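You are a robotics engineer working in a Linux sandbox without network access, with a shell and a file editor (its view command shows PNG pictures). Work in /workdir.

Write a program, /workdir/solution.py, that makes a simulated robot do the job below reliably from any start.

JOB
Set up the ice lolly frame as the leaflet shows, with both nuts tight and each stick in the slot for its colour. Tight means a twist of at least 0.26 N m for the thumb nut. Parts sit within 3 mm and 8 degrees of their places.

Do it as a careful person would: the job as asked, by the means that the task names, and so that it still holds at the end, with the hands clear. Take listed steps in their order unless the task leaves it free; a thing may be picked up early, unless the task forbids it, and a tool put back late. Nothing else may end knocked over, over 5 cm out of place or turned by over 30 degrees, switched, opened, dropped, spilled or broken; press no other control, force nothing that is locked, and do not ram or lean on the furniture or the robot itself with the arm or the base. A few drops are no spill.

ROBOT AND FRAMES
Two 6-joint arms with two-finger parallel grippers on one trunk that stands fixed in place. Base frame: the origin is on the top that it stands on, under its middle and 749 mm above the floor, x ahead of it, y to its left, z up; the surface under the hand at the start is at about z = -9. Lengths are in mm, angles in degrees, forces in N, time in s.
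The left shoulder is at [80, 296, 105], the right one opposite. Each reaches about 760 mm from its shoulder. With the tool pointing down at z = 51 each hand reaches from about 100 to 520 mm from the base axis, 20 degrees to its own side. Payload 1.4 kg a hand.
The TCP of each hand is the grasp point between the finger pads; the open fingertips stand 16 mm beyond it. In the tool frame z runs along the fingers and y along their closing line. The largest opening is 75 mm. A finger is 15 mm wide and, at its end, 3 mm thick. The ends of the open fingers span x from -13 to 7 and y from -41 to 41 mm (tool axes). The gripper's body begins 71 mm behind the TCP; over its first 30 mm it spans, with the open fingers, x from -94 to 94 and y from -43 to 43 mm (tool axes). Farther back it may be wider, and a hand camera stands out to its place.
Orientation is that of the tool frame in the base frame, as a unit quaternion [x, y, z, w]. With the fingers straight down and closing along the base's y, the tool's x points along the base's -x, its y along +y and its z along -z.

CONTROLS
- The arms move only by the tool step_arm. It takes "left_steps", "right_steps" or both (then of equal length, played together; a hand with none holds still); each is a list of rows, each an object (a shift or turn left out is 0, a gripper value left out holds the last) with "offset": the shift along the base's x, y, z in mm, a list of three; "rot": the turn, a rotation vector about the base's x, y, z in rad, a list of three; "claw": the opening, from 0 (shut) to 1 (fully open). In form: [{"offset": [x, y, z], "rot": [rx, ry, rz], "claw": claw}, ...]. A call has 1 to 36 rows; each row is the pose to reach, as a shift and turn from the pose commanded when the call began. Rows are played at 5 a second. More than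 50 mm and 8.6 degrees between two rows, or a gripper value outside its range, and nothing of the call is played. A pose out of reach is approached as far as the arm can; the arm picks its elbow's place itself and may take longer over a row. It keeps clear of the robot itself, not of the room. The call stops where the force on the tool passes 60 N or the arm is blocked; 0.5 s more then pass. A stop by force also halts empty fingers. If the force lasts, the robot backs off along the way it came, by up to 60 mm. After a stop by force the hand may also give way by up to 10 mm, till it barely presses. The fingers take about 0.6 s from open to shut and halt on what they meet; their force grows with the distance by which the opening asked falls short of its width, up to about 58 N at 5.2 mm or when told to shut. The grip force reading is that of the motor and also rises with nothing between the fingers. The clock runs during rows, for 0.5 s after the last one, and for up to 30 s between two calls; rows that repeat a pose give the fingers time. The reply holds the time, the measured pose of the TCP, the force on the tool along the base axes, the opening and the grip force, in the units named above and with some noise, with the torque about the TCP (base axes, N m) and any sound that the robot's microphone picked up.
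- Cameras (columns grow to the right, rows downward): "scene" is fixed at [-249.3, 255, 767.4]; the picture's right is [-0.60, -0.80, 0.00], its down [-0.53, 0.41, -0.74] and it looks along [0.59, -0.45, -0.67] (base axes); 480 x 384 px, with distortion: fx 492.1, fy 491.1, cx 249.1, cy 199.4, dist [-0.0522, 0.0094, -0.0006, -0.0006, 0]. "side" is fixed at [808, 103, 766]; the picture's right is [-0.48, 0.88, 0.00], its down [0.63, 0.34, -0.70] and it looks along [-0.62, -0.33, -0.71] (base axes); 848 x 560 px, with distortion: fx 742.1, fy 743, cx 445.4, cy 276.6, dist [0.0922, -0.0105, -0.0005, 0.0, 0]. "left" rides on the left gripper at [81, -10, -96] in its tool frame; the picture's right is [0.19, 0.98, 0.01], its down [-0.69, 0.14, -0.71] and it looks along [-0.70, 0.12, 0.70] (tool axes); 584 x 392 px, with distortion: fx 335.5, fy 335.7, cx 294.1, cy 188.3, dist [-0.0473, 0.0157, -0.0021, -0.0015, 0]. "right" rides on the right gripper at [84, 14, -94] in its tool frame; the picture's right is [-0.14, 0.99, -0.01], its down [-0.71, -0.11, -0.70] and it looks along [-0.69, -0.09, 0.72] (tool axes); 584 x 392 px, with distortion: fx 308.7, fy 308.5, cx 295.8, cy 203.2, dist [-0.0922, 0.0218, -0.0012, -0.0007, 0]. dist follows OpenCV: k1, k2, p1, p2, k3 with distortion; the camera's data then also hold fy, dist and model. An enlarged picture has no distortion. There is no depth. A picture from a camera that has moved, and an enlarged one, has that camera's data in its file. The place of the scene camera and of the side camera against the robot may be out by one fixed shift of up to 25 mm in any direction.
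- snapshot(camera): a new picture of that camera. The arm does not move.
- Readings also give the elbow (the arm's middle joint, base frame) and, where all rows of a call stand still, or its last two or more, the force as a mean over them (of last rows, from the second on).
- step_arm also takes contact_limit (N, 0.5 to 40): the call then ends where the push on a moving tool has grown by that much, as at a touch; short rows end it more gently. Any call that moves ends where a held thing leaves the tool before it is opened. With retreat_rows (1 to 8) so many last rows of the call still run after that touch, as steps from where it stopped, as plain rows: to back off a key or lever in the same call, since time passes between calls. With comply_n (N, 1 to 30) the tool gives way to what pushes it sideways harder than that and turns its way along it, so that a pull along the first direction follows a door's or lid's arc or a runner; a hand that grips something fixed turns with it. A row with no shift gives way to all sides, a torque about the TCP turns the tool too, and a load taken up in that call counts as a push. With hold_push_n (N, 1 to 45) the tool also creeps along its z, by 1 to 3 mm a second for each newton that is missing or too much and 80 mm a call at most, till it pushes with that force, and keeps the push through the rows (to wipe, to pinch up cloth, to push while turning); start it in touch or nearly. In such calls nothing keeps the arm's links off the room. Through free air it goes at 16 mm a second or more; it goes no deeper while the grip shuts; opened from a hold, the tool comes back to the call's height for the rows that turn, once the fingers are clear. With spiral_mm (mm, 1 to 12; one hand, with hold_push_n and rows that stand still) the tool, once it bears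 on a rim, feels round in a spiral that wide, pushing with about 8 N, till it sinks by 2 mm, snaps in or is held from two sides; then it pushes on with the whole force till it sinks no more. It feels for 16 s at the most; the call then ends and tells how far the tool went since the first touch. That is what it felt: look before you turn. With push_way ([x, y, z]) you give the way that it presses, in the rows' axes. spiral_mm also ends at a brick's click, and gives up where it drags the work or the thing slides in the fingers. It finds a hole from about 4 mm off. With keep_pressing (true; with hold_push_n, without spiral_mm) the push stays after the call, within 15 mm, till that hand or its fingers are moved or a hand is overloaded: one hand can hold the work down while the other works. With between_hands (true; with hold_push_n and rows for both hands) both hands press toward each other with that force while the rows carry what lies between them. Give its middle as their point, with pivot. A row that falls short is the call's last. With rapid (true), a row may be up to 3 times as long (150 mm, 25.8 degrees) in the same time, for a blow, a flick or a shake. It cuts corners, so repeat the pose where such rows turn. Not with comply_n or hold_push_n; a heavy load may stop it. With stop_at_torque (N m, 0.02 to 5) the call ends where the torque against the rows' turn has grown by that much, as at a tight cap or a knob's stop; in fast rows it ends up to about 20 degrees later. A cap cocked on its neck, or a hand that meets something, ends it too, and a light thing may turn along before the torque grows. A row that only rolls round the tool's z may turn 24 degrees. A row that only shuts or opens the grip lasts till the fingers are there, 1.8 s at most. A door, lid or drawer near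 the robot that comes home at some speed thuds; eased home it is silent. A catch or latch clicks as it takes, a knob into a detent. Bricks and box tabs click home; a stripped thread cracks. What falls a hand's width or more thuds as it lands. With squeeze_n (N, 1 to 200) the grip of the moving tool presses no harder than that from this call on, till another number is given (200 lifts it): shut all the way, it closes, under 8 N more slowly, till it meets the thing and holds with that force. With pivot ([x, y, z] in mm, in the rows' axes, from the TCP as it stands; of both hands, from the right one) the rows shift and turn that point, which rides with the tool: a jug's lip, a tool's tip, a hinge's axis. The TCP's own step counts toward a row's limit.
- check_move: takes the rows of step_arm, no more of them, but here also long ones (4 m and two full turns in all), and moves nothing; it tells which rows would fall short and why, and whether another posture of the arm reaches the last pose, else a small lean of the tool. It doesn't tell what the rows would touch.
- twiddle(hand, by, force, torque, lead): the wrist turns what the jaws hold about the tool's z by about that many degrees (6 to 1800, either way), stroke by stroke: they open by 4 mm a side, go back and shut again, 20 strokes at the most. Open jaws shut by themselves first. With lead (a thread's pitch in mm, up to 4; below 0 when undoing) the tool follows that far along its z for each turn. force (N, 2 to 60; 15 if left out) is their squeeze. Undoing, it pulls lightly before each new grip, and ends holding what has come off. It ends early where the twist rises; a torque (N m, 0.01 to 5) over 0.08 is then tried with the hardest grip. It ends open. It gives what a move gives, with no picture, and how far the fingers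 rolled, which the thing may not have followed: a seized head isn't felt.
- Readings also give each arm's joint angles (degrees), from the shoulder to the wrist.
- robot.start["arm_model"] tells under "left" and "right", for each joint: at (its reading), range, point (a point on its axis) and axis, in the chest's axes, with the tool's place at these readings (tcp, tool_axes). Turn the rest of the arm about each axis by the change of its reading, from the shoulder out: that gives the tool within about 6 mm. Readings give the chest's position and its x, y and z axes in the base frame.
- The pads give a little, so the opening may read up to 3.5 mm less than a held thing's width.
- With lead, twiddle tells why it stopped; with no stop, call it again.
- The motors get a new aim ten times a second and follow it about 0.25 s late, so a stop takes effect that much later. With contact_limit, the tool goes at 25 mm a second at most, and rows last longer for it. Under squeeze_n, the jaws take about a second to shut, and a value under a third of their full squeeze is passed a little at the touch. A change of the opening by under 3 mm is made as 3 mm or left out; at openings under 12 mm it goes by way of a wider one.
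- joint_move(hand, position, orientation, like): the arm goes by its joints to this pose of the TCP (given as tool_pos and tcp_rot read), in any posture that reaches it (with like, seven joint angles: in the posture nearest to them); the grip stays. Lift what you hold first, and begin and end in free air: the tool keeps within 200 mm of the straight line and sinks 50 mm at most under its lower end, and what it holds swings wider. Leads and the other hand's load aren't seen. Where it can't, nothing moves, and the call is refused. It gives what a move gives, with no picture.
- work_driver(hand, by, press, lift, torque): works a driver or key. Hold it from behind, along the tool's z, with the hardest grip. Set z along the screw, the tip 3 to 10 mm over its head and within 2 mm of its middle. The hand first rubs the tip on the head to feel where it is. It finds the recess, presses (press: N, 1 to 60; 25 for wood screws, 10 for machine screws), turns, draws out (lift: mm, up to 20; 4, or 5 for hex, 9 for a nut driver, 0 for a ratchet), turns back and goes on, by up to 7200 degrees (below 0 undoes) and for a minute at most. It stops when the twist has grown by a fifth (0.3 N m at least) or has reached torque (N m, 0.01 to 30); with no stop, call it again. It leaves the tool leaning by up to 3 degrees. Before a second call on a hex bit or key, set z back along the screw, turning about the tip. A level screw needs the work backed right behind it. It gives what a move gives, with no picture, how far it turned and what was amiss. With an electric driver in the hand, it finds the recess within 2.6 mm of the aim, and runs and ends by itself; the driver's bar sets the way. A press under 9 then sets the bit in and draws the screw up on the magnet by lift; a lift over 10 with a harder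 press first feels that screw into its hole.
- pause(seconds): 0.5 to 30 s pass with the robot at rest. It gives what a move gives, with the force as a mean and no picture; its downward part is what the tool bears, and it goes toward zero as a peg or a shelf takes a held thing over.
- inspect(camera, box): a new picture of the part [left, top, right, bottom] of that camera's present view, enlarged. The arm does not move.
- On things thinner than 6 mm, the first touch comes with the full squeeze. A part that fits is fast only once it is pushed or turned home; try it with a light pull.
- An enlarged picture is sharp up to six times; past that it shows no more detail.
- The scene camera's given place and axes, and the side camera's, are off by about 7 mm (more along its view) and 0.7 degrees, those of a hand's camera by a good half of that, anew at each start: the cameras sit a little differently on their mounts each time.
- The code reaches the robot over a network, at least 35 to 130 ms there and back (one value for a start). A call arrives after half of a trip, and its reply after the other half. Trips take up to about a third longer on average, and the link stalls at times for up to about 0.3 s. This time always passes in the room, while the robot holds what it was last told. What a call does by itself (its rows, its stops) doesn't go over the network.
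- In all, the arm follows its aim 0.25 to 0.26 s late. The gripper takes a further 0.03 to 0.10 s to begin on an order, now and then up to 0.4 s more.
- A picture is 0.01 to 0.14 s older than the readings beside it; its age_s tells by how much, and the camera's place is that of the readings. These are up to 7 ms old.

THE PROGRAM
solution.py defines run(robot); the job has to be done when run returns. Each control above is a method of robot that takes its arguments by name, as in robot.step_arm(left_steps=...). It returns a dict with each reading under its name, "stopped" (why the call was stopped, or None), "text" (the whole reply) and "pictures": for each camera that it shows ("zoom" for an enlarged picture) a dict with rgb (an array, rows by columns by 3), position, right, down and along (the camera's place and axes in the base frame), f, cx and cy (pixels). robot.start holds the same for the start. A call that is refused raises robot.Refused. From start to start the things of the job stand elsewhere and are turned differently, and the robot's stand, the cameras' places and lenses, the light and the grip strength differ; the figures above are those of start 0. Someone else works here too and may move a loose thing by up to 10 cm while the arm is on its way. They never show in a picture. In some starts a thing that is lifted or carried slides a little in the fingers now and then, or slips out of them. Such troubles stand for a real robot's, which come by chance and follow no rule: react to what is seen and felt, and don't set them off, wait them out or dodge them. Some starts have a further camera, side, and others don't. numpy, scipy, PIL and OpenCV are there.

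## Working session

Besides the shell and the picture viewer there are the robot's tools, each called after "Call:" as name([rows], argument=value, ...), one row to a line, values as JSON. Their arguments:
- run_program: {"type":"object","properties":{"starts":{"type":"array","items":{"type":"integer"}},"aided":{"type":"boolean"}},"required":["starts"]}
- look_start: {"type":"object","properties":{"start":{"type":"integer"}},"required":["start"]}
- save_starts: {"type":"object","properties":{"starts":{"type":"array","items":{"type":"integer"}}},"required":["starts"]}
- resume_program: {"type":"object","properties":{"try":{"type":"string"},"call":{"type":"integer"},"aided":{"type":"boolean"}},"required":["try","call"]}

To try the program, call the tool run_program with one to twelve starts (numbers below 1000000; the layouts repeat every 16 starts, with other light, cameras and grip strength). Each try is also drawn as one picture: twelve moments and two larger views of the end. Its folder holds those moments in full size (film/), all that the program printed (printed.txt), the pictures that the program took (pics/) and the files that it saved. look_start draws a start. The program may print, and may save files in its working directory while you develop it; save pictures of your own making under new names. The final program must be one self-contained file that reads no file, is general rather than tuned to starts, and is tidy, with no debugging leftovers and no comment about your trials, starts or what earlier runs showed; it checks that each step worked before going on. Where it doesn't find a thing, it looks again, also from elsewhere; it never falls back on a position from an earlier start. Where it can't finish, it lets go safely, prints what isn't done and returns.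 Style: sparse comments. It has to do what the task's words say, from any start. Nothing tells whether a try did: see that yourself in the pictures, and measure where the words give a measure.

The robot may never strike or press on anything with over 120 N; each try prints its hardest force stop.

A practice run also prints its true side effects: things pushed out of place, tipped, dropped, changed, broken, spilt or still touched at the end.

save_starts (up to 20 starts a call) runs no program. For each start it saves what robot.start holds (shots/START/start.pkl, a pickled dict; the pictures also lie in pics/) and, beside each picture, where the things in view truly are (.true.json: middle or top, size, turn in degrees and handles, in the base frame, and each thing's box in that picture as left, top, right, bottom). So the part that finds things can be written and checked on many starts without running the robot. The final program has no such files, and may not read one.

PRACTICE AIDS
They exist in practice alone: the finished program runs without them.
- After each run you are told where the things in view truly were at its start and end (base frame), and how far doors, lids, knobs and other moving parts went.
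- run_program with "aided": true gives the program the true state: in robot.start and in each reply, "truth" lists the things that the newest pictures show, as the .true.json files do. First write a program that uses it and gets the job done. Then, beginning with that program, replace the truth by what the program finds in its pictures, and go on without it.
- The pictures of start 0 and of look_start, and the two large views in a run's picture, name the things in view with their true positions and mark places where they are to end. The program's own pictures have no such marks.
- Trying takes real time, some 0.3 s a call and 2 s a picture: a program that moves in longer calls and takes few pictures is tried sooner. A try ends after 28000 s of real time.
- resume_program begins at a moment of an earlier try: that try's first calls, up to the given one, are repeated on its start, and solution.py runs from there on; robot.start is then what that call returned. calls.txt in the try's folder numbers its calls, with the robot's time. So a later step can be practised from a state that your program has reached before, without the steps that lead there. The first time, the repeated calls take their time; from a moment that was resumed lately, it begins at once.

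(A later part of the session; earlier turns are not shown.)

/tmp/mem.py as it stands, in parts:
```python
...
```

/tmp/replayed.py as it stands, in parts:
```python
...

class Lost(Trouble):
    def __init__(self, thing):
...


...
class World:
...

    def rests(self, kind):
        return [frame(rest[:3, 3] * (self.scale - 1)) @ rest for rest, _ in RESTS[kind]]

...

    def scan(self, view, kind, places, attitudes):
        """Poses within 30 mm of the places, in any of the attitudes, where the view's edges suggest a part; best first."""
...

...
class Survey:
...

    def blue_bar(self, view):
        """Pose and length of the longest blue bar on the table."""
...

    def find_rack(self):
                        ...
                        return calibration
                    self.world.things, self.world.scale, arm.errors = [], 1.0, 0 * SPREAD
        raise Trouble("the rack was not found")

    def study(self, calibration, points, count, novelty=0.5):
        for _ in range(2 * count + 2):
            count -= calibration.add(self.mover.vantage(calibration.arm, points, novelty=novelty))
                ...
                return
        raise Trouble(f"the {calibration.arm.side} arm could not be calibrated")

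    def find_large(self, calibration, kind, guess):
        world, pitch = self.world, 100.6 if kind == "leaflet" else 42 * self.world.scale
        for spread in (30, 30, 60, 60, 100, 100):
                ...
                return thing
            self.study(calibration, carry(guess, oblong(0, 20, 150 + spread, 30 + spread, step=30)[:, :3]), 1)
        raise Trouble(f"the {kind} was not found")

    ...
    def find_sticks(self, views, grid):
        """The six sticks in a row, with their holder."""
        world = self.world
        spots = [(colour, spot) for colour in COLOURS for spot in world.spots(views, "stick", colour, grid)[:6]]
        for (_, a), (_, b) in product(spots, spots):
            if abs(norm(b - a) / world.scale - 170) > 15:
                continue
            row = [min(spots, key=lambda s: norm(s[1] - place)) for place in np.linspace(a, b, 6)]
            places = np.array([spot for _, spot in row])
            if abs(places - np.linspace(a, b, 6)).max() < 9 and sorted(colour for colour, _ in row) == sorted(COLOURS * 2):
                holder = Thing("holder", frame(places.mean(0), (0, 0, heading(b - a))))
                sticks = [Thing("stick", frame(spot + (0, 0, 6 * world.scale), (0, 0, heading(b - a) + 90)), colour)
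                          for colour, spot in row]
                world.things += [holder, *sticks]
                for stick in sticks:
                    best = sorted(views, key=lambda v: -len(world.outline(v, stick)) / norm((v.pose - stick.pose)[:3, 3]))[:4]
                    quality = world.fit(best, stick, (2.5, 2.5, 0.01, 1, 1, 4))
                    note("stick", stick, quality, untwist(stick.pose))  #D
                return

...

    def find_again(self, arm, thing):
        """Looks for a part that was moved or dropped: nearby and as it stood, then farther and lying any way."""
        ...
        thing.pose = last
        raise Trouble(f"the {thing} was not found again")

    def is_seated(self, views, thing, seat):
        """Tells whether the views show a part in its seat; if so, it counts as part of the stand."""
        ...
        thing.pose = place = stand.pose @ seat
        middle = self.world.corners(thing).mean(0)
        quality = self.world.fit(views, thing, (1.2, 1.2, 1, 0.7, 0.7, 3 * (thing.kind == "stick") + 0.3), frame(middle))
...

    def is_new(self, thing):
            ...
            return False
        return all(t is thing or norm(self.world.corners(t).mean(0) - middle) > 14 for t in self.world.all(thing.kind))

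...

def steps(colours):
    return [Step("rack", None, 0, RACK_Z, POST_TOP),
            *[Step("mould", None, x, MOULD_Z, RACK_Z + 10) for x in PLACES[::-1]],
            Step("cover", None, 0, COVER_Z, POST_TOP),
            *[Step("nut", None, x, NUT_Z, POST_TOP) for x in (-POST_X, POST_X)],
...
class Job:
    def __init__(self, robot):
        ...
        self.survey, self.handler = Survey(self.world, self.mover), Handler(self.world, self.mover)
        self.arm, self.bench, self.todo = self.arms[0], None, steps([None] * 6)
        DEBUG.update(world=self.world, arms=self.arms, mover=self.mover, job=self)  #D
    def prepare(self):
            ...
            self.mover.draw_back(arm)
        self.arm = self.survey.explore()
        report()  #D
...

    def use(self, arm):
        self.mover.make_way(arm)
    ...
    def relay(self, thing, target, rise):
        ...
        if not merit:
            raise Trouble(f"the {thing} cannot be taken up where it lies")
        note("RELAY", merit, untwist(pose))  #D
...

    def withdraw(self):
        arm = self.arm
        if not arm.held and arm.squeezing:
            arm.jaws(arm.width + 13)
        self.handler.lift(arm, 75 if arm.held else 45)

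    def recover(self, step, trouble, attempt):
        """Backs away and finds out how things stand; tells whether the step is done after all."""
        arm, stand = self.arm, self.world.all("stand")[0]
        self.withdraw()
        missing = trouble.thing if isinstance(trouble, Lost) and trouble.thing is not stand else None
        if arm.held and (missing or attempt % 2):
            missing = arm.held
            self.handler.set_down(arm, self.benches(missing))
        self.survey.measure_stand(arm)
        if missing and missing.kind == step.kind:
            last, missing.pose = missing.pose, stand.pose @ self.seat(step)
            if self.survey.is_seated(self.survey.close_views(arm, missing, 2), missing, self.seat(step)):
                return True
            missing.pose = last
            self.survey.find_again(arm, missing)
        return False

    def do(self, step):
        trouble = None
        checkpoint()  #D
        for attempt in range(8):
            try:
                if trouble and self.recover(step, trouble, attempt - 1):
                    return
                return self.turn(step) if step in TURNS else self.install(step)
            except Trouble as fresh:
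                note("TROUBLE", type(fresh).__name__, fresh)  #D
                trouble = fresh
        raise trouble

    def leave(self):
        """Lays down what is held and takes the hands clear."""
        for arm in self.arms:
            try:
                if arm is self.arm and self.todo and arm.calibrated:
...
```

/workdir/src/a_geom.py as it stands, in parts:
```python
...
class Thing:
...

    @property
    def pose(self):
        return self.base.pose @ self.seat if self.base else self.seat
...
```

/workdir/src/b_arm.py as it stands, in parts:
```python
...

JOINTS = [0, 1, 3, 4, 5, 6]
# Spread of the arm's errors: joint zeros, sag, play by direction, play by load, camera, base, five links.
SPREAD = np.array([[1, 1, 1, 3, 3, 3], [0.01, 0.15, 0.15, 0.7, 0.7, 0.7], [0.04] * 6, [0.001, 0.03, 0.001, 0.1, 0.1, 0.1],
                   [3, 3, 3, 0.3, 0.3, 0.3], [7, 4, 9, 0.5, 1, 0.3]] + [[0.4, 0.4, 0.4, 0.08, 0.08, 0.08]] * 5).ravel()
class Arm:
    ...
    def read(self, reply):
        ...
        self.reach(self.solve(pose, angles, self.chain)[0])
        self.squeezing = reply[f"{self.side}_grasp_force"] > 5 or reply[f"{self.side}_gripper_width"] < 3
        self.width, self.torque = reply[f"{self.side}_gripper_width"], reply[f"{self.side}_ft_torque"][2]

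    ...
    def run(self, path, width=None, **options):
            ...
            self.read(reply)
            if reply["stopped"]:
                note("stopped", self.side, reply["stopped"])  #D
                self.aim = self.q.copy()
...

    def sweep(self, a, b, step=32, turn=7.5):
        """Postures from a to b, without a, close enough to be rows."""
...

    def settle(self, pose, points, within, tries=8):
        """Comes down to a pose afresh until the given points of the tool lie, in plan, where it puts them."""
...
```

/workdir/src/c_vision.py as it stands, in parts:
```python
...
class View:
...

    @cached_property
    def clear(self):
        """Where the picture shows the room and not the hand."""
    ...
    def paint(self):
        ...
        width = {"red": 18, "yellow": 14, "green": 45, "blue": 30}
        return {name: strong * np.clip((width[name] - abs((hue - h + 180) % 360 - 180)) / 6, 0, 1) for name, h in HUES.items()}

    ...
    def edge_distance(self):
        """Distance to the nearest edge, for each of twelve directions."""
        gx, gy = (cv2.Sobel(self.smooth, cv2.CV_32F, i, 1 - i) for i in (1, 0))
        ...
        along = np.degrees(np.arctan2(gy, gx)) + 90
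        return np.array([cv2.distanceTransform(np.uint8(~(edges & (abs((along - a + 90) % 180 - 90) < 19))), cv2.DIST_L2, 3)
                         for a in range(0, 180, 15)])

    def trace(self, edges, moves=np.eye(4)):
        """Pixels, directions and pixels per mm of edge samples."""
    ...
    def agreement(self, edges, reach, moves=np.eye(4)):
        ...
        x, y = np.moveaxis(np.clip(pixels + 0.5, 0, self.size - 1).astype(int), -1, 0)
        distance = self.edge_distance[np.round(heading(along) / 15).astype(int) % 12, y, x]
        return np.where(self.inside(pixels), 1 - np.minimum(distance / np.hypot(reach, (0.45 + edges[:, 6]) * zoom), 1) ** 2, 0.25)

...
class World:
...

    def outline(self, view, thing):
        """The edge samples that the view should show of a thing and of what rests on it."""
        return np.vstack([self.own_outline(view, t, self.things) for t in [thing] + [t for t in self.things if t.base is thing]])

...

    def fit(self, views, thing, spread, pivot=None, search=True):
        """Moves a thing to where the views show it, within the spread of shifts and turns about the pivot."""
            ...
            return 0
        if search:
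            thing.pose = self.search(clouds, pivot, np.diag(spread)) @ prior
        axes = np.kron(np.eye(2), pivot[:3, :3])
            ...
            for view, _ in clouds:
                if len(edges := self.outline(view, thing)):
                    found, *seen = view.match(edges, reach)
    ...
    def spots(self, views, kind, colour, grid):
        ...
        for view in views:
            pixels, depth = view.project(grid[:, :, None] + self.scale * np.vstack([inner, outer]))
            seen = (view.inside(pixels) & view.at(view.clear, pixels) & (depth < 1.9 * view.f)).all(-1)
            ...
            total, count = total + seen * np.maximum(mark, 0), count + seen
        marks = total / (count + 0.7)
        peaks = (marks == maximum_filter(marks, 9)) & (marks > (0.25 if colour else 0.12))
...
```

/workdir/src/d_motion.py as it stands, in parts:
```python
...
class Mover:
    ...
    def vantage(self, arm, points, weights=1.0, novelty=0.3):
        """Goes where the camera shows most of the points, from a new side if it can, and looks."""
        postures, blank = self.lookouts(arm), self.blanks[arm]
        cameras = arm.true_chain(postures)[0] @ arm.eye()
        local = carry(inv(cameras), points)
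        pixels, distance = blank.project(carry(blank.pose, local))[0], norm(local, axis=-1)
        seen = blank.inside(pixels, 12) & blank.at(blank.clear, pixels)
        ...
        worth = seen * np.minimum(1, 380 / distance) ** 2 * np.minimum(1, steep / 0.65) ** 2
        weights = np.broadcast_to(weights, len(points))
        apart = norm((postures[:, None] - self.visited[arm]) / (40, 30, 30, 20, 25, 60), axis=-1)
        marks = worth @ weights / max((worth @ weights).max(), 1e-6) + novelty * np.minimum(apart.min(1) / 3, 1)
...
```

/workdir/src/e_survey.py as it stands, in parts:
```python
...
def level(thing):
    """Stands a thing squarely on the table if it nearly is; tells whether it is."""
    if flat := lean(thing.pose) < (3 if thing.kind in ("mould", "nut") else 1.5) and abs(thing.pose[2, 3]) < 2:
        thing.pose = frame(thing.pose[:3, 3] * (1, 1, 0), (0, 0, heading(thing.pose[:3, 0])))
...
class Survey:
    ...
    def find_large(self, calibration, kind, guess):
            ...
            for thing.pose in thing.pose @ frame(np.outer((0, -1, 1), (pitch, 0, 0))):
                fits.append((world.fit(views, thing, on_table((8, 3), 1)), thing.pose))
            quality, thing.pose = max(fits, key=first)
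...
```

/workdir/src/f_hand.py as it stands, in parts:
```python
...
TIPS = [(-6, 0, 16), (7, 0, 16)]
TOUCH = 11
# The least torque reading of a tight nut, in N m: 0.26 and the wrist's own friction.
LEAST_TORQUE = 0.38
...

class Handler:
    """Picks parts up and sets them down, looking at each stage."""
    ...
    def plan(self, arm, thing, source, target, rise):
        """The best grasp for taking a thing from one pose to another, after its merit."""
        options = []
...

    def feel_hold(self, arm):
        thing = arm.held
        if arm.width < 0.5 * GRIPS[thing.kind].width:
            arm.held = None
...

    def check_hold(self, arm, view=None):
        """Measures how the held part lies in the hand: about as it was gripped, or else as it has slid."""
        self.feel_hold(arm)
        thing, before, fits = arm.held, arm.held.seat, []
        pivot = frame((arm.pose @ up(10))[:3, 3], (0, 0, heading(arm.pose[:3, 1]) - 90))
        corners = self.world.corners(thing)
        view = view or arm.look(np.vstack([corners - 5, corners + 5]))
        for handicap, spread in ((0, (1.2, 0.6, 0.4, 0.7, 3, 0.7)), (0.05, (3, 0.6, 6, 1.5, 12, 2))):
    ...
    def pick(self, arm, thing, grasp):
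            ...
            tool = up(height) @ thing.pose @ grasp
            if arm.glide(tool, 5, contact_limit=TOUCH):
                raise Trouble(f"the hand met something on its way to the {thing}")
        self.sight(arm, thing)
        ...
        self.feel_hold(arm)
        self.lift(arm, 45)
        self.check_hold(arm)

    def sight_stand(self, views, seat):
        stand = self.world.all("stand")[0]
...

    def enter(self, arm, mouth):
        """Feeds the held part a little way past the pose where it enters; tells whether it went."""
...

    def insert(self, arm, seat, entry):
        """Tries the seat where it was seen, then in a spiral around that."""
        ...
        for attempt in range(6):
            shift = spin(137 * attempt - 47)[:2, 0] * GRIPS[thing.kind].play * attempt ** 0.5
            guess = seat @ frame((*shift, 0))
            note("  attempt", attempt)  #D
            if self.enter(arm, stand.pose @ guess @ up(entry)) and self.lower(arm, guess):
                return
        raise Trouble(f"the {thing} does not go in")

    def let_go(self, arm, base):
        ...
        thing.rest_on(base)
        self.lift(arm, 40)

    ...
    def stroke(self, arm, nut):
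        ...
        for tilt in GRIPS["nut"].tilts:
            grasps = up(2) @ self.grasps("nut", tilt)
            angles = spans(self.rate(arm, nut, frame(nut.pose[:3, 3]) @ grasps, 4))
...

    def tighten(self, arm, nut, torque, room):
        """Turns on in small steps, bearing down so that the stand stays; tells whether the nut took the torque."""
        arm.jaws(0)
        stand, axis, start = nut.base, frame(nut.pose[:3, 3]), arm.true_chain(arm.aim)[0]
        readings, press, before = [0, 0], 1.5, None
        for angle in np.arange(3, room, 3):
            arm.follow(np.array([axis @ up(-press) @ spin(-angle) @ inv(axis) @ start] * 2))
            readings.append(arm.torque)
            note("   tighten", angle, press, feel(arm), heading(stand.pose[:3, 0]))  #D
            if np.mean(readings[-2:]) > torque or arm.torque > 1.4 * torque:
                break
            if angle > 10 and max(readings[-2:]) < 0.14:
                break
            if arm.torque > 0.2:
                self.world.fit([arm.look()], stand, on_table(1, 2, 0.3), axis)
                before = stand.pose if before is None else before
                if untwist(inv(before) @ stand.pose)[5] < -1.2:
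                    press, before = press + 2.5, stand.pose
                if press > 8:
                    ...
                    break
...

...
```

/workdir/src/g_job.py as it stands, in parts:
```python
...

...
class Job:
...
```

```bash
cd /workdir; cp -r src /tmp/src018; cat tools/ed.py; cat > /tmp/e1.py <<'E'
import sys; sys.path.append('/workdir/tools')
from ed import *
A,B,C,D,E_,F,G=['/workdir/src/'+n+'.py' for n in ('a_geom','b_arm','c_vision','d_motion','e_survey','f_hand','g_job')]
def sub(f,a,b):
    s=open(f).read(); assert s.count(a)==1,(s.count(a),a); open(f,'w').write(s.replace(a,b))
def cut(f,a,b,new):
    s=open(f).read(); i=s.index(a); j=s.index(b,i); open(f,'w').write(s[:i]+new+s[j:])
# memory
sub(C,'''        return {name: strong * np.clip((width[name] - abs((hue - h + 180) % 360 - 180)) / 6, 0, 1) for name, h in HUES.items()}''',
'''        return {name: np.float16(strong * np.clip((width[name] - abs((hue - h + 180) % 360 - 180)) / 6, 0, 1))
                for name, h in HUES.items()}''')
sub(C,'"""Distance to the nearest edge, for each of twelve directions."""','"""Distance to the nearest edge in quarter pixels, for each of twelve directions."""')
cut(C,'        return np.array([cv2.distanceTransform','    def trace','''        masks = (np.uint8(~(edges & (abs((along - a + 90) % 180 - 90) < 19))) for a in range(0, 180, 15))
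        return np.array([cv2.convertScaleAbs(cv2.distanceTransform(mask, cv2.DIST_L2, 3), alpha=4) for mask in masks])

''')
sub(C,'.astype(int) % 12, y, x]\n','.astype(int) % 12, y, x] / 4\n')
sub(C,'''    @cached_property
    def smooth(self):''','''    @property
    def smooth(self):''')
cut(C,'            pixels, depth = view.project(grid[:, :, None]','        marks = total / (count','''            near = view.inside(view.project(grid + self.scale * inner[0])[0])
            if not near.any():
                continue
            pixels, depth = view.project(grid[near][:, None] + self.scale * np.vstack([inner, outer]))
            seen = (view.inside(pixels) & view.at(view.clear, pixels) & (depth < 1.9 * view.f)).all(-1)
            values = view.at(view.paint[colour] if colour else view.smooth.max(2), pixels)
            within, around = values[..., :len(inner)], values[..., len(inner):]
            if colour:
                mark = within.mean(-1) - 0.5 * around.mean(-1)
            else:
                mark = 1 - np.percentile(within, 80, axis=-1) / (np.percentile(around, 25, axis=-1) + 1)
            total[near] += seen * np.maximum(mark, 0)
            count[near] += seen
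''')
sub(C,'''        return np.vstack([self.own_outline(view, t, self.things) for t in [thing] + [t for t in self.things if t.base is thing]])''',
'''        parts = [thing] + [t for t in self.things if t.base is thing and not alone]
        return np.vstack([self.own_outline(view, part, self.things) for part in parts])''')
sub(C,'def outline(self, view, thing):','def outline(self, view, thing, alone=False):')
sub(C,'def fit(self, views, thing, spread, pivot=None, search=True):','def fit(self, views, thing, spread, pivot=None, alone=False):')
sub(C,'''        if search:
            thing.pose = self.search(''','''        thing.pose = self.search(''')
sub(C,'''                if len(edges := self.outline(view, thing)):''','''                if len(edges := self.outline(view, thing, alone)):''')
# arm
cut(B,'            if reply["stopped"]:\n                note(','    def sweep','''            self.aim = self.q.copy() if reply["stopped"] else part[-1]
            note("stopped", self.side, reply["stopped"]) if reply["stopped"] else 0  #D
            if self.held and (self.width < 0.5 * GRIPS[self.held.kind].width or "left the tool" in str(reply["stopped"])):
                raise Lost(self.release(None))
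            if reply["stopped"]:
                if options.keys() & {"contact_limit", "stop_at_torque"}:
                    return True
                raise Trouble(f"the {self.side} arm was {reply['stopped']}")
        return False

    def release(self, base):
        thing, self.held = self.held, None
        thing.rest_on(base)
        return thing

''')
sub(B,'''    def settle(self''','''    def approach(self, pose):
        """Glides to a pose with care. A stop that does not recur on the spot was only the joints' friction."""
        last = up(-1000)
        while self.glide(pose, 5, contact_limit=TOUCH):
            if norm((self.pose - last)[:3, 3]) < 2:
                raise Trouble(f"the {self.side} hand met something")
            last = self.pose

    def settle(self''')
sub(B,'JOINTS = [0, 1, 3, 4, 5, 6]\n','JOINTS = [0, 1, 3, 4, 5, 6]\nTOUCH = 11\n')
sub(F,'TOUCH = 11\n','')
# handler
cut(F,'    def feel_hold','    def check_hold','')
sub(F,'''        self.feel_hold(arm)
        thing, before, fits''','''        thing, before, fits''')
sub(F,'''        self.feel_hold(arm)
        self.lift(arm, 45)''','''        self.lift(arm, 45)''')
sub(F,'def check_hold(self, arm, view=None):','def check_hold(self, arm):')
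cut(F,'        view = view or arm.look(','            fits.append','''        view = arm.look(np.vstack([corners - 5, corners + 5]))
        for thing.seat, handicap, spread in ((arm.gripped, 0, (1.2, 0.6, 0.4, 0.7, 3, 0.7)), (before, 0.05, (0.4, 0.6, 6, 1.5, 12, 2))):
''')
sub(F,'''            if arm.glide(tool, 5, contact_limit=TOUCH):
                raise Trouble(f"the hand met something on its way to the {thing}")''','''            arm.approach(tool)''')
sub(F,'''        if arm.glide(frame(nut.pose[:3, 3]) @ grasps[best], 5, contact_limit=TOUCH):
            raise Trouble("the hand met something on its way to the nut")''','''        arm.approach(frame(nut.pose[:3, 3]) @ grasps[best])''')
sub(F,'''class Handler:''','''def directness(a, b):
    """For each pair of tool poses, how little the hand has to turn between them."""
    return (3 + 2 * a[..., :3, 1] @ b[..., :3, 1].T) / 5


class Handler:''')
cut(F,'        """The best grasp for taking','    def go(','''        """The best way of taking a thing from one pose to another: its merit, the grasp, and the tool's last pose."""
        options = []
        for tilt in GRIPS[thing.kind].tilts:
            grasps = self.grasps(thing.kind, tilt)
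            picks = self.rate(arm, thing, source @ grasps, 45)
            places = self.rate(arm, thing, target @ grasps, rise) if picks.any() else picks
            merits = np.outer(picks, places) * directness(source @ grasps, target @ grasps) * (1 - abs(tilt) / 130)
            pick, place = np.unravel_index(merits.argmax(), merits.shape)
            options.append((merits.max(), grasps[pick], target @ grasps[place]))
        return max(options, key=first)

''')
cut(F,'    def sight_stand','    def enter(','''    def sight_stand(self, views, seat, yaw=0.02, alone=False):
        stand = self.world.all("stand")[0]
        level(stand)
        before = stand.pose
        quality = self.world.fit(views, stand, (2, 2, 0.4, 0.02, 0.02, yaw), stand.pose @ seat, alone)
        note("   stand", quality, untwist(inv(before @ seat) @ stand.pose @ seat), stand.sd)  #D
        if quality < 0.5:
            stand.pose = before
            raise Lost(stand)

    def sight_posts(self, arm, hover):
        """Looks at both posts from where the hand is going to hold a plate over them."""
        stand, views = self.world.all("stand")[0], []
        near = np.sign(hover[:3, 0] @ stand.pose[:3, 0])
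        for shifts, x in (((110, 95, 125, 80, 0), near * POST_X), ((0,), -near * POST_X)):
            tools = frame(np.outer(shifts, hover[:3, 0])) @ hover
            self.go(arm, tools[(arm.solve(tools)[1] > 0).argmax()], 62)
            views.append(arm.look(carry(self.world.placing(stand), block(20, 34, 45, POST_TOP, x=x).corners)))
        self.sight_stand(views, up(POST_TOP), 0.3, alone=True)

    def present(self, arm, seat, entry):
        """Brings the held part over its seat, which it enters that far above; returns the seat as it is to be turned."""
        thing, stand = arm.held, self.world.all("stand")[0]
        seats = seat @ spin(GRIPS[thing.kind].turns)
        tools = stand.pose @ seats @ inv(thing.seat)
        marks = self.rate(arm, thing, tools, entry + 10) * directness(arm.pose, tools)
        if thing.kind == "nut":
            marks *= np.minimum(spans(marks) + 10, 150) ** 2
        if not marks.any():
            raise Trouble(f"the {thing} cannot be set in as it is held")
        seat = seats[marks.argmax()]
        self.go(arm, up(entry + 10) @ tools[marks.argmax()])
        self.check_hold(arm)
        if thing.kind not in PLATES:
            self.sight_stand([arm.look(carry(stand.pose @ seat, block(35, 35, entry - 15, entry + 15).corners))], seat)
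        return seat

''')
cut(F,'    def enter(','    def insert(','''    def ends(self, thing):
        return np.outer((-1, 1), (POST_X * self.world.scale * (thing.kind in PLATES), 0, 0))

    def enter(self, arm, mouth):
        """Feeds the held part a little way past the pose where it enters; tells whether it went."""
        thing, ends = arm.held, self.ends(arm.held)
        full = 12 if thing.kind in ("mould", "stick") else 6

        def feed(pose, depth):
            arm.glide(pose @ up(-depth) @ inv(thing.seat), 1.5, contact_limit=TOUCH)
            self.check_hold(arm)
            note("   entered", carry(inv(mouth) @ thing.pose, ends).ravel(), feel(arm))  #D
            return carry(inv(mouth) @ thing.pose, ends)[:, 2] < -0.55 * depth

        arm.glide(mouth @ up(5) @ inv(thing.seat), 4)
        self.check_hold(arm)
        arm.glide(mouth @ up(2) @ inv(thing.seat), 2)
        arm.settle(mouth @ up(2) @ inv(thing.seat), carry(thing.seat, ends), 0.8 * min(GRIPS[thing.kind].play), 5)
        inside = feed(mouth, full)
        if inside.sum() == 1:
            # One post is in: swing the plate about it until the other hole drops over its post.
            end = ends[inside][0]
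            hinge = mouth @ frame(carry(inv(mouth) @ thing.pose, [end])[0] * (1, 1, 0))
            for attempt in range(1, 9):
                along, across = spiral(attempt) * (0.55, 0.8)
                swung = hinge @ spin(np.degrees(across / norm(2 * end))) @ frame((along, 0, 0) - end)
                if feed(swung, 3.5).all() and feed(swung, full).all():
                    return True
        return inside.all()

    def lower(self, arm, seat):
        """Lets the entered part down to its seat, wriggling it past what it catches on; tells whether it got there."""
        thing, stand = arm.held, self.world.all("stand")[0]
        if thing.kind in PLATES:
            stand.pose = stand.pose @ seat @ twist(untwist(inv(stand.pose @ seat) @ thing.pose) * (0.5, 0.5, 0, 0, 0, 0.5)) @ inv(seat)
        home = stand.pose @ seat
        for attempt in range(6):
            arm.glide(home @ up(-0.5) @ inv(thing.seat), 4, contact_limit=TOUCH + attempt)
            note("   down", untwist(inv(home) @ thing.pose), feel(arm))  #D
            if (inv(home) @ thing.pose)[2, 3] < min(1.5 + attempt, 3):
                return True
            self.check_hold(arm)
            caught, phase = carry(inv(home) @ thing.pose, self.ends(thing))[:, 2].max(), np.linspace(0, 1, 18)
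            rounds = frame(spin(720 * phase + 137 * attempt)[:, :3, 0] * (1 + attempt / 4)) @ spin(0.1 * attempt * np.sin(9 * phase))
            arm.follow(home @ up(np.maximum(caught + 0.5 - 3.5 * phase, 0)) @ rounds @ inv(thing.seat), contact_limit=2 * TOUCH)
        return False

''')
sub(F,'''            shift = spin(137 * attempt - 47)[:2, 0] * GRIPS[thing.kind].play * attempt ** 0.5
            guess = seat @ frame((*shift, 0))
''','''            guess = seat @ frame((*spiral(attempt) * GRIPS[thing.kind].play, 0))
''')
sub(F,'''                return
        raise Trouble(f"the {thing} does not go in")''','''                return
            if thing.kind in PLATES and lean(DOWN @ thing.seat) > 7:
                break
        raise Trouble(f"the {thing} does not go in")''')
sub(F,'''def directness''','''def spiral(n):
    return spin(137 * n - 47)[:2, 0] * n ** 0.5


def directness''')
cut(F,'        thing = arm.held\n        arm.jaws(self.opening(thing))','        self.lift(arm, 40)','''        arm.jaws(self.opening(arm.release(base)))
''')
cut(F,'    def tighten(','    def back_off','''    def tighten(self, arm, nut, torque, room):
        """Turns on in small steps, bearing down so that the stand stays; tells whether the nut took the torque."""
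        arm.jaws(0)
        stand, axis, start = nut.base, frame(nut.pose[:3, 3]), arm.true_chain(arm.aim)[0]
        readings, depth, slips, before = [0, 0], 0, 0, None
        for angle in np.arange(0, room, 3):
            push = 3 if torque < LEAST_TORQUE else min(22 + 8 * slips, 38)
            depth = np.clip(depth + np.clip((push - arm.force) / 5, -3, 4), 0, 18)
            if (start - arm.pose)[2, 3] > 4:
                break
            arm.follow(np.array([axis @ up(-depth) @ spin(-angle) @ inv(axis) @ start] * 2))
            readings.append(arm.torque)
            note("   tighten", angle, depth, feel(arm), heading(stand.pose[:3, 0]), (start - arm.pose)[2, 3])  #D
            if np.mean(readings[-2:]) > torque or arm.torque > 1.3 * torque or angle > 10 and max(readings[-2:]) < 0.14:
                break
            if arm.torque > 0.2:
                self.world.fit([arm.look()], stand, on_table(1, 2, 0.5), axis)
                before = stand.pose if before is None else before
                if untwist(inv(before) @ stand.pose)[5] < -1.2:
                    slips, before = slips + 1, stand.pose
                if slips > 2:
                    torque = min(torque, LEAST_TORQUE)
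                    break
        arm.run(np.linspace(arm.aim, arm.q, 4)[1:])
        if slips > 2 and np.mean(readings[-2:]) < torque:
            raise Trouble("the stand turns with the nut")
        return np.mean(readings[-2:]) > torque or readings[-1] > 1.3 * torque

''')
sub(F,'grasps = up(2) @ self.grasps("nut", tilt)','grasps = up(3) @ self.grasps("nut", tilt)')
sub(B,'''        self.width, self.torque = reply[f"{self.side}_gripper_width"], reply[f"{self.side}_ft_torque"][2]''',
'''        self.force, self.torque = reply[f"{self.side}_ft_force"][2], reply[f"{self.side}_ft_torque"][2]''')
sub(B,'''        self.squeezing = reply[f"{self.side}_grasp_force"] > 5 or reply[f"{self.side}_gripper_width"] < 3''',
'''        self.width = reply[f"{self.side}_gripper_width"]
        self.squeezing = reply[f"{self.side}_grasp_force"] > 5 or self.width < 3''')
# job
sub(G,'Turn("right", 0.52, 0), Turn("left", 0.52, 0)','Turn("right", 0.55, 0), Turn("left", 0.55, 0)')
cut(G,'                merit, grasp = handler.plan(arm, thing, thing.pose, target','                if step.kind == "rack":','''                merit, *way = handler.plan(arm, thing, thing.pose, target, rise)
                options.append((merit * self.favour(arm) / (900 + norm(thing.pose[:3, 3] - arm.points[0])), arm, thing, *way))
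            note("STEP", step, [round(1200 * float(o[0]), 2) for o in options])  #D
            merit, arm, thing, grasp, placing = max(options, key=first)
            if merit:
                self.use(arm)
                if step.kind in PLATES:
                    handler.sight_posts(arm, up(rise) @ placing)
''')
sub(G,'merit, grasp = self.handler.plan(','merit, grasp, _ = self.handler.plan(')
sub(E_,'and abs(thing.pose[2, 3]) < 2:','and thing.pose[2, 3] < 3:')
E
python3 /tmp/e1.py
```

```text
def sub(f,a,b):
    f='/workdir/src/'+f if '/' not in f else f
    s=open(f).read(); assert a in s,(f,a); open(f,'w').write(s.replace(a,b,1))
def cut(f,a,b,new):
    f='/workdir/src/'+f if '/' not in f else f
    s=open(f).read(); i=s.index(a); j=s.index(b,i) if b else len(s); open(f,'w').write(s[:i]+new+s[j:])
```

```bash
cd /workdir; grep -h " large " runs/018_*/notes.txt | sed -E 's/  +/ /g' | cut -d']' -f1 | tr '\n' ';'; cat > tools/ed.py <<'E'
A,B,C,D,E_,F,G=['/workdir/src/'+n+'.py' for n in ('a_geom','b_arm','c_vision','d_motion','e_survey','f_hand','g_job')]
def sub(f,a,b):
    s=open(f).read(); assert s.count(a)==1,(s.count(a),a); open(f,'w').write(s.replace(a,b))
def cut(f,a,b,new):
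    s=open(f).read(); i=s.index(a); j=s.index(b,i) if b else len(s); open(f,'w').write(s[:i]+new+s[j:])
E
```

```text
22 large leaflet [0.8 0.57 0.57;22 large stand [0.74 0.74 0.46;22 large cover [0.87 0.68 0.7 ;21 large leaflet [0.8 0.64 0.69;21 large stand [0.66 0.47 0.54;21 large cover [0.83 0.69 0.72;22 large leaflet [0.88 0.7 0.61;22 large stand [0.74 0.74 0.49;22 large cover [0.89 0.66 0.65;23 large leaflet [0.87 0.67 0.62;23 large stand [0.74 0.74 0.43;23 large cover [0.89 0.69 0.7 ;24 large leaflet [0.8 0.54 0.53;24 large stand [0.72 0.33 0.39;24 large cover [0.87 0.68 0.7 ;24 large leaflet [0.84 0.67 0.58;24 large stand [0.68 0.36 0.47;24 large cover [0.86 0.7 0.71;22 large leaflet [0.85 0.64 0.69;22 large stand [0.7 0.7 0.45;22 large cover [0.87 0.64 0.67;21 large leaflet [0.65 0.53 0.49;22 large leaflet [0.75 0.6 0.67;22 large stand [0.71 0.38 0.47;22 large cover [0.72 0.84 0.65;22 large leaflet [0.84 0.58 0.64;22 large stand [0.72 0.48 0.44;22 large cover [0.84 0.65 0.76;
```

```bash
cd /workdir; cat > /tmp/e2.py <<'E'
import sys; sys.path.append('/workdir/tools')
from ed import *
sub(C,'''    def scan(self''','''    def fit_around(self, views, thing, spread):
        """Fits about the thing's middle; where its pattern repeats, also at the neighbouring matches."""
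        pitch, fits = 100.6 if thing.kind == "leaflet" else 42 * self.scale, []
        steps = (0, -1, 1, -2, 2) if thing.kind in (*PLATES, "leaflet", "stand") else (0,)
        for thing.pose in thing.pose @ frame(np.outer(steps, (pitch, 0, 0))):
            pivot = frame(self.middle(thing), (0, 0, heading(thing.pose[:3, 0])))
            fits.append((self.fit(views, thing, spread, pivot), thing.pose))
        quality, thing.pose = max(fits, key=first)
        return quality

    def scan(self''')
sub(C,'''    def rests(self''','''    def middle(self, thing):
        return self.corners(thing).mean(0)

    def rests(self''')
cut(E_,'        for _ in range(2 * count + 2):','        raise Trouble(f"the {calibration','''        for _ in range(2 * count + 5):
            if calibration.add(self.mover.vantage(calibration.arm, points, novelty=novelty)):
                count -= 1
            else:
                points = points + 0.3 * (self.world.things[0].pose[:3, 3] - points.mean(0))
            if count == 0:
                return
''')
cut(E_,'        world, pitch = self.world, 100.6','            self.study(calibration, carry(guess','''        world = self.world
        for spread in (30, 30, 60, 60, 100, 100):
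            thing = Thing(kind, guess)
            views = sorted(calibration.views, key=lambda view: -len(world.outline(view, thing)))[:5]
            world.fit(views[:3], thing, on_table(spread, 4 + spread / 10))
            world.things.append(thing)
            for least in (0.55, 0.55 if kind == "stand" else 0.72):
                quality = world.fit_around(views, thing, on_table((8, 4), 1.5))
                note("large", kind, quality, untwist(thing.pose))  #D
                if quality < least:
                    break
                calibration.polish()
            else:
                return thing
            world.things.remove(thing)
            calibration.polish()
''')
sub(E_,'''                    self.world.things, self.world.scale, arm.errors = [], 1.0, 0 * SPREAD
''','''                    self.forget()
''')
sub(E_,'''    def blue_bar(self''','''    def forget(self):
        self.world.things, self.world.scale = [], 1.0
        for arm in self.mover.arms:
            arm.errors, arm.calibrated = 0 * SPREAD, False

    def blue_bar(self''')
cut(E_,'    def find_again(','    def is_seated','''    def perches(self):
        """Places above the table where a fallen part may come to lie."""
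        stand, holder = self.world.all("stand")[0], self.world.all("holder")[0]
        kinds = {thing.kind for thing in self.world.things if thing.base is stand}
        tops = [COVER_TOP] if "cover" in kinds else [z for kind, z in (("rack", RACK_Z + 10), ("mould", COVER_Z)) if kind in kinds]
        return np.vstack([carry(self.world.placing(stand), [(x, 0, z) for x in range(-120, 121, 60) for z in (8, *tops)]),
                          carry(self.world.placing(holder), [(x, 0, 36) for x in (-90, -30, 30, 90)])])

    def find_again(self, arm, thing):
        """Looks for a part that was moved or dropped: nearby and as it stood, then farther and lying any way."""
        world, last, views = self.world, thing.pose, []
        centre, rests = world.middle(thing), world.rests(thing.kind)
        anyhow = np.vstack([spin(np.array(turns)) @ rest for rest, (_, turns) in zip(rests, RESTS[thing.kind])])
        as_before = spin(heading(last[:3, 0]))[None] @ rests[0]
        for radius, attitudes, least in ((120, as_before, 0.75), (120, anyhow, 0.7), (240, anyhow, SEEN), (420, anyhow, SEEN)):
            thing.pose = up(-1000)
            places = np.vstack([table_grid(centre, radius, 60).reshape(-1, 3), self.perches()])
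            places, weights = places[(norm(places[:, :2] - centre[:2], axis=1) < radius + 20) & (places[:, 2] >= 0)], 1.0
            guesses = []
            for _ in range(2 + radius // 200):
                view = self.mover.vantage(arm, places, weights)
                pixels, depth = view.project(places)
                seen = view.inside(pixels, -20) & view.at(view.clear, pixels) & (depth < 600)
                views, weights = views + [view], weights * np.where(seen, 0.3, 1)
                guesses += world.scan(view, thing.kind, places[seen | (len(attitudes) == 1)], attitudes)[:5]
            found = []
            for thing.pose in guesses:
                quality = world.fit(views[-4:], thing, (4, 4, 3, 2, 2, 4), frame(world.middle(thing)))
                if quality > 0.45 and self.is_new(thing):
                    found.append((quality, thing.pose))
            note("again", thing, radius, len(guesses), [round(float(f[0]), 2) for f in found])  #D
            for _, thing.pose in sorted(found, key=first, reverse=True)[:1 + (len(attitudes) > 1)]:
                close = self.close_views(arm, thing, 2) + views[-2:] * (thing.kind in PLATES)
                quality = world.fit_around(close, thing, (3, 3, 3, 4, 4, 4))
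                note("   close", quality, untwist(thing.pose))  #D
                truth(thing)  #D
                if quality > least - 0.08 * (thing.kind == "stand") and self.is_new(thing):
                    if level(thing):
                        world.fit(close, thing, on_table(2, 1))
                    return
        thing.pose = last
        raise Trouble(f"the {thing} was not found again")

''')
s=open(E_).read().replace('self.world.corners(thing).mean(0)','self.world.middle(thing)').replace('self.world.corners(t).mean(0)','self.world.middle(t)'); open(E_,'w').write(s)
s=open(F).read().replace('self.world.corners(thing).mean(0)','self.world.middle(thing)'); open(F,'w').write(s)
cut(G,'        self.arm = self.survey.explore()','    def use(','''        for tries_left in (2, 1, 0):
            try:
                self.arm = self.survey.explore()
                report()  #D
                self.todo = steps(self.survey.read_leaflet(self.arm))
                return
            except Trouble:
                note("TROUBLE", sys.exc_info()[1])  #D
                if not tries_left:
                    raise
                self.survey.forget()

''')
cut(G,'    def withdraw(','    def leave(','''    def withdraw(self):
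        arm = self.arm
        if not arm.held and arm.squeezing:
            arm.jaws(arm.width + 13)
        height = min(arm.pose[2, 3] + (75 if arm.held else 45), 190)
        self.handler.lift(arm, max(height - arm.pose[2, 3], 1))
        if (rest := height - arm.pose[2, 3]) > 10:
            arm.run(arm.sweep(arm.aim, arm.aim - (0, rest / 6, 0, 0, 0, 0), 8))

    def recover(self, step, attempt):
        """Backs away and finds out how things stand; tells whether the step is done after all."""
        arm, stand = self.arm, self.world.all("stand")[0]
        self.withdraw()
        if arm.held and (self.missing is arm.held or attempt % 2 == 0):
            self.missing = arm.held
            self.handler.set_down(arm, self.benches(arm.held))
        handled = arm.gripped is not None
        if handled or self.missing is stand:
            self.survey.measure_stand(arm)
        thing, done = self.missing, False
        if thing and thing is not stand:
            if handled:
                last, thing.pose = thing.pose, stand.pose @ self.seat(step)
                if not (done := self.survey.is_seated(self.survey.close_views(arm, thing, 2), thing, self.seat(step))):
                    thing.pose = last
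            if not done:
                self.survey.find_again(arm, thing)
        self.missing = None
        return done

    def do(self, step):
        checkpoint()  #D
        self.arm.gripped = None
        for attempt in range(ATTEMPTS):
            try:
                if attempt and self.recover(step, attempt):
                    return
                return self.turn(step) if step in TURNS else self.install(step)
            except Trouble as trouble:
                note("TROUBLE", type(trouble).__name__, trouble)  #D
                if isinstance(trouble, Lost):
                    self.missing = trouble.thing
                if isinstance(trouble, Hopeless) or attempt == ATTEMPTS - 1:
                    raise

''')
sub(G,'self.arm, self.bench, self.todo = self.arms[0], None, steps([None] * 6)','self.arm, self.bench, self.missing, self.todo = self.arms[0], None, None, steps([None] * 6)')
sub(G,'\n\n\ndef steps(','\nATTEMPTS = 8\n\n\ndef steps(')
sub(G,'raise Trouble(f"the {thing} cannot be taken up where it lies")','raise Hopeless(f"the {thing} cannot be taken up where it lies")')
sub(E_,'raise Trouble(f"the {thing} was not found again")','raise Hopeless(f"the {thing} was not found again")')
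sub(A,'class Lost(Trouble):','''class Hopeless(Trouble):
    """A step did not work, and trying it again will not help."""


class Lost(Trouble):''')
E
python3 /tmp/e2.py
cat > exp/drops.py <<'E'


# ---- practice only: let parts fall on purpose, to exercise the recovery
CHANCE = dict(rack=0.0, mould=0.5, cover=0.0, nut=0.7, stick=0.5)
DROP = dict(left=None, done=set(), rng=np.random.default_rng(), tighten=0.97)
_arm_run, _pick, _do = Arm.run, Handler.pick, Job.do


def _pick2(self, arm, thing, grasp):
    DROP["left"] = None
    if thing not in DROP["done"] and DROP["rng"].random() < CHANCE[thing.kind] and not DROP.get("busy"):
        DROP["left"] = DROP["rng"].uniform(0.05, 1) * (130 + norm((thing.pose - self.world.all("stand")[0].pose @ frame((DROP["x"], 0, 0)))[:2, 3]))
    DROP["done"].add(thing)
    return _pick(self, arm, thing, grasp)


def _run2(self, path, width=None, **options):
    path = np.atleast_2d(path)
    if self.held and DROP["left"] is not None and not options:
        way = np.cumsum(norm(np.diff(self.chain(np.vstack([self.aim, path]))[0][:, :3, 3], axis=0), axis=1))
        if way[-1] > DROP["left"]:
            k = int((way > DROP["left"]).argmax())
            path = np.vstack([path[:k + 2]] + [path[:k + 2][-1]] * 6)
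            DROP["left"], DROP["busy"], thing = None, True, self.held
            note("DROP", thing, self.true_chain(path[k])[0][:3, 3])
            _arm_run(self, path, np.array([0] * k + [self.width + 8] * (len(path) - k), float))
            self.robot.pause(seconds=2)
            self.release(None)
            r = self.robot.snapshot(camera="scene")
            note("   LIES", [(t["centre"], t["yaw"], t["tilt"], t["foot_top_z"]) for t in r.get("truth", []) if t["name"].endswith(str(thing)) and (t["tilt"] > 2 or thing.kind != "mould")])
            raise Lost(thing)
        DROP["left"] -= way[-1]
    return _arm_run(self, path, width, **options)


def _do2(self, step):
    if step in TURNS and (self.world.scale > DROP["tighten"] or sum(bool(t.base) for t in self.world.all("nut")) < 2):
        return
    DROP["busy"], DROP["x"] = False, getattr(step, "x", 0)
    try:
        _do(self, step)
    except Exception as e:
        note("SKIP", step, traceback.format_exc() if not isinstance(e, Trouble) else e)
        r = self.arm.robot.snapshot(camera="scene")
        if self.arm.held or step in TURNS or step.kind in PLATES:
            raise
        if self.missing in self.world.things and self.missing.kind == step.kind:
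            self.world.things.remove(self.missing)
        self.missing = None


Arm.run, Handler.pick, Job.do = _run2, _pick2, _do2
E
export OMP_NUM_THREADS=1; python3 build.py exp/drops.py; python3 /tmp/mem.py 018_start1 50 new; python3 tools/replay.py runs/018_start5 24 new | grep -v "calib view" | cut -c1-150
```

```text
diverged at 48: step_arm vs inspect
50 344.4921875
9 blue bar 300.52
18 real 4.27 cpu 3.58
diverged at 19: step_arm vs inspect
```

```bash
cd /workdir; python3 - <<'E'
import sys; sys.path.append('/workdir/tools')
from ed import *
sub(D,'''        postures, blank = self.lookouts(arm), self.blanks[arm]
''','''        postures, blank = self.lookouts(arm), self.blanks[arm]
        some = self.world.random.permutation(len(points))[:150]
        points, weights = points[some], np.broadcast_to(weights, len(points))[some]
''')
sub(D,'''        weights = np.broadcast_to(weights, len(points))
''','')
E
cat > tools/lint.py <<'E'
import ast,builtins,sys,symtable
sys.path.append('/workdir'); import build
src=build.source(True); tree=ast.parse(src)
top=symtable.symtable(src,'s','exec'); known={s.get_name() for s in top.get_symbols() if s.is_assigned() or s.is_imported() or s.is_namespace()}|set(dir(builtins))
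def walk(t):
    for s in t.get_symbols():
        if s.is_global() and s.is_referenced() and s.get_name() not in known: print('undefined',s.get_name(),t.get_name())
        if t is not top and t.get_type()!='class' and s.is_local() and not s.is_referenced() and s.get_name() not in ('_','self') and not any(s.get_name() in [x.get_name() for x in c.get_symbols()] for c in t.get_children()): print('unused',s.get_name(),t.get_name())
    for c in t.get_children(): walk(c)
walk(top)
loads={n.attr for n in ast.walk(tree) if isinstance(n,ast.Attribute) and isinstance(n.ctx,ast.Load)}|{n.id for n in ast.walk(tree) if isinstance(n,ast.Name) and isinstance(n.ctx,ast.Load)}
defs={n.name for n in ast.walk(tree) if isinstance(n,(ast.FunctionDef,ast.ClassDef))}|{n.attr for n in ast.walk(tree) if isinstance(n,ast.Attribute) and isinstance(n.ctx,ast.Store)}
print('never used',sorted(n for n in (defs|known)-loads-set(dir(builtins)) if not n.startswith('_')))
own={n.attr for n in ast.walk(tree) if isinstance(n,ast.Attribute) and (getattr(n.value,'id',None) or getattr(n.value,'attr',None)) in ('self','arm','world','handler','survey','mover','thing','view','stand','nut','calibration','job')}
print('unknown attrs',sorted(own-defs)); print(len(src.splitlines()),'lines; long:',[i+1 for i,l in enumerate(src.splitlines()) if len(l)>132])
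E
python3 tools/lint.py; python3 build.py exp/drops.py
```

```text
unused slack oblong
unused step oblong
unused corners oblong
unused eye edges
unused angles __init__
unused a edges
unused bulges __init__
unused width finger_corners
unused side finger_corners
unused width hand_balls
unused thick hand_balls
unused side hand_balls
unused .0 genexpr
unused local behind_hand
unused .0 genexpr
unused hue paint
unused strong paint
unused width paint
unused .0 genexpr
unused .0 genexpr
unused .0 genexpr
unused .0 genexpr
unused kind all
unused view outline
unused alone outline
unused thing quality
unused reach score
unused move score
unused ignore clearance
unused local clearance
unused .0 genexpr
unused .0 genexpr
unused pace travel
unused .0 genexpr
unused .0 genexpr
unused grid find_sticks
unused quality find_sticks
unused .0 genexpr
unused tops perches
unused .0 genexpr
unused patches read_leaflet
unused view read_leaflet
unused x read_leaflet
unused marks spans
unused robot __init__
unused ways benches
unused .0 genexpr
unused .0 genexpr
unused .0 genexpr
never used []
unknown attrs []
1740 lines; long: [890, 1313, 1410, 1418]
```

```bash
cd /workdir; sed -i "/print('unused'/d" tools/lint.py
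```

```text
(no output)
```

Call:
run_program(starts=[5,6,13,9,10,14,4,11,3], aided=true)

```text
start 5: the simulator could not run this start; take another

start 6: the simulator could not run this start; take another

start 13: the simulator could not run this start; take another

start 9: the simulator could not run this start; take another

start 10: the simulator could not run this start; take another

start 14: the simulator could not run this start; take another

start 4: the simulator could not run this start; take another

start 11: the simulator could not run this start; take another

start 3: the simulator could not run this start; take another
```

```bash
cd /workdir; ls runs | tail -12; for r in runs/019_*; do echo $r; ls -la $r; cat $r/printed.txt $r/calls.txt 2>/dev/null | tail -3; break; done; df -h /workdir /tmp | cat; du -sh runs; free -m | head -2; python3 -c "import ast;ast.parse(open('solution.py').read());print('parses')"
```

```text
018_start0
018_start1
018_start11
018_start12
018_start13
018_start15
018_start3
018_start4
018_start5
018_start6
018_start7
018_start8
runs/019_*
Filesystem      Size  Used Avail Use% Mounted on
/dev/vda        252G  3.0G   79G   4% /
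/dev/vda        252G  3.0G   79G   4% /
1.4G	runs
               total        used        free      shared  buff/cache   available
Mem:            3984         354        3528          13         330        3630
parsesls: cannot access 'runs/019_*': No such file or directory
```

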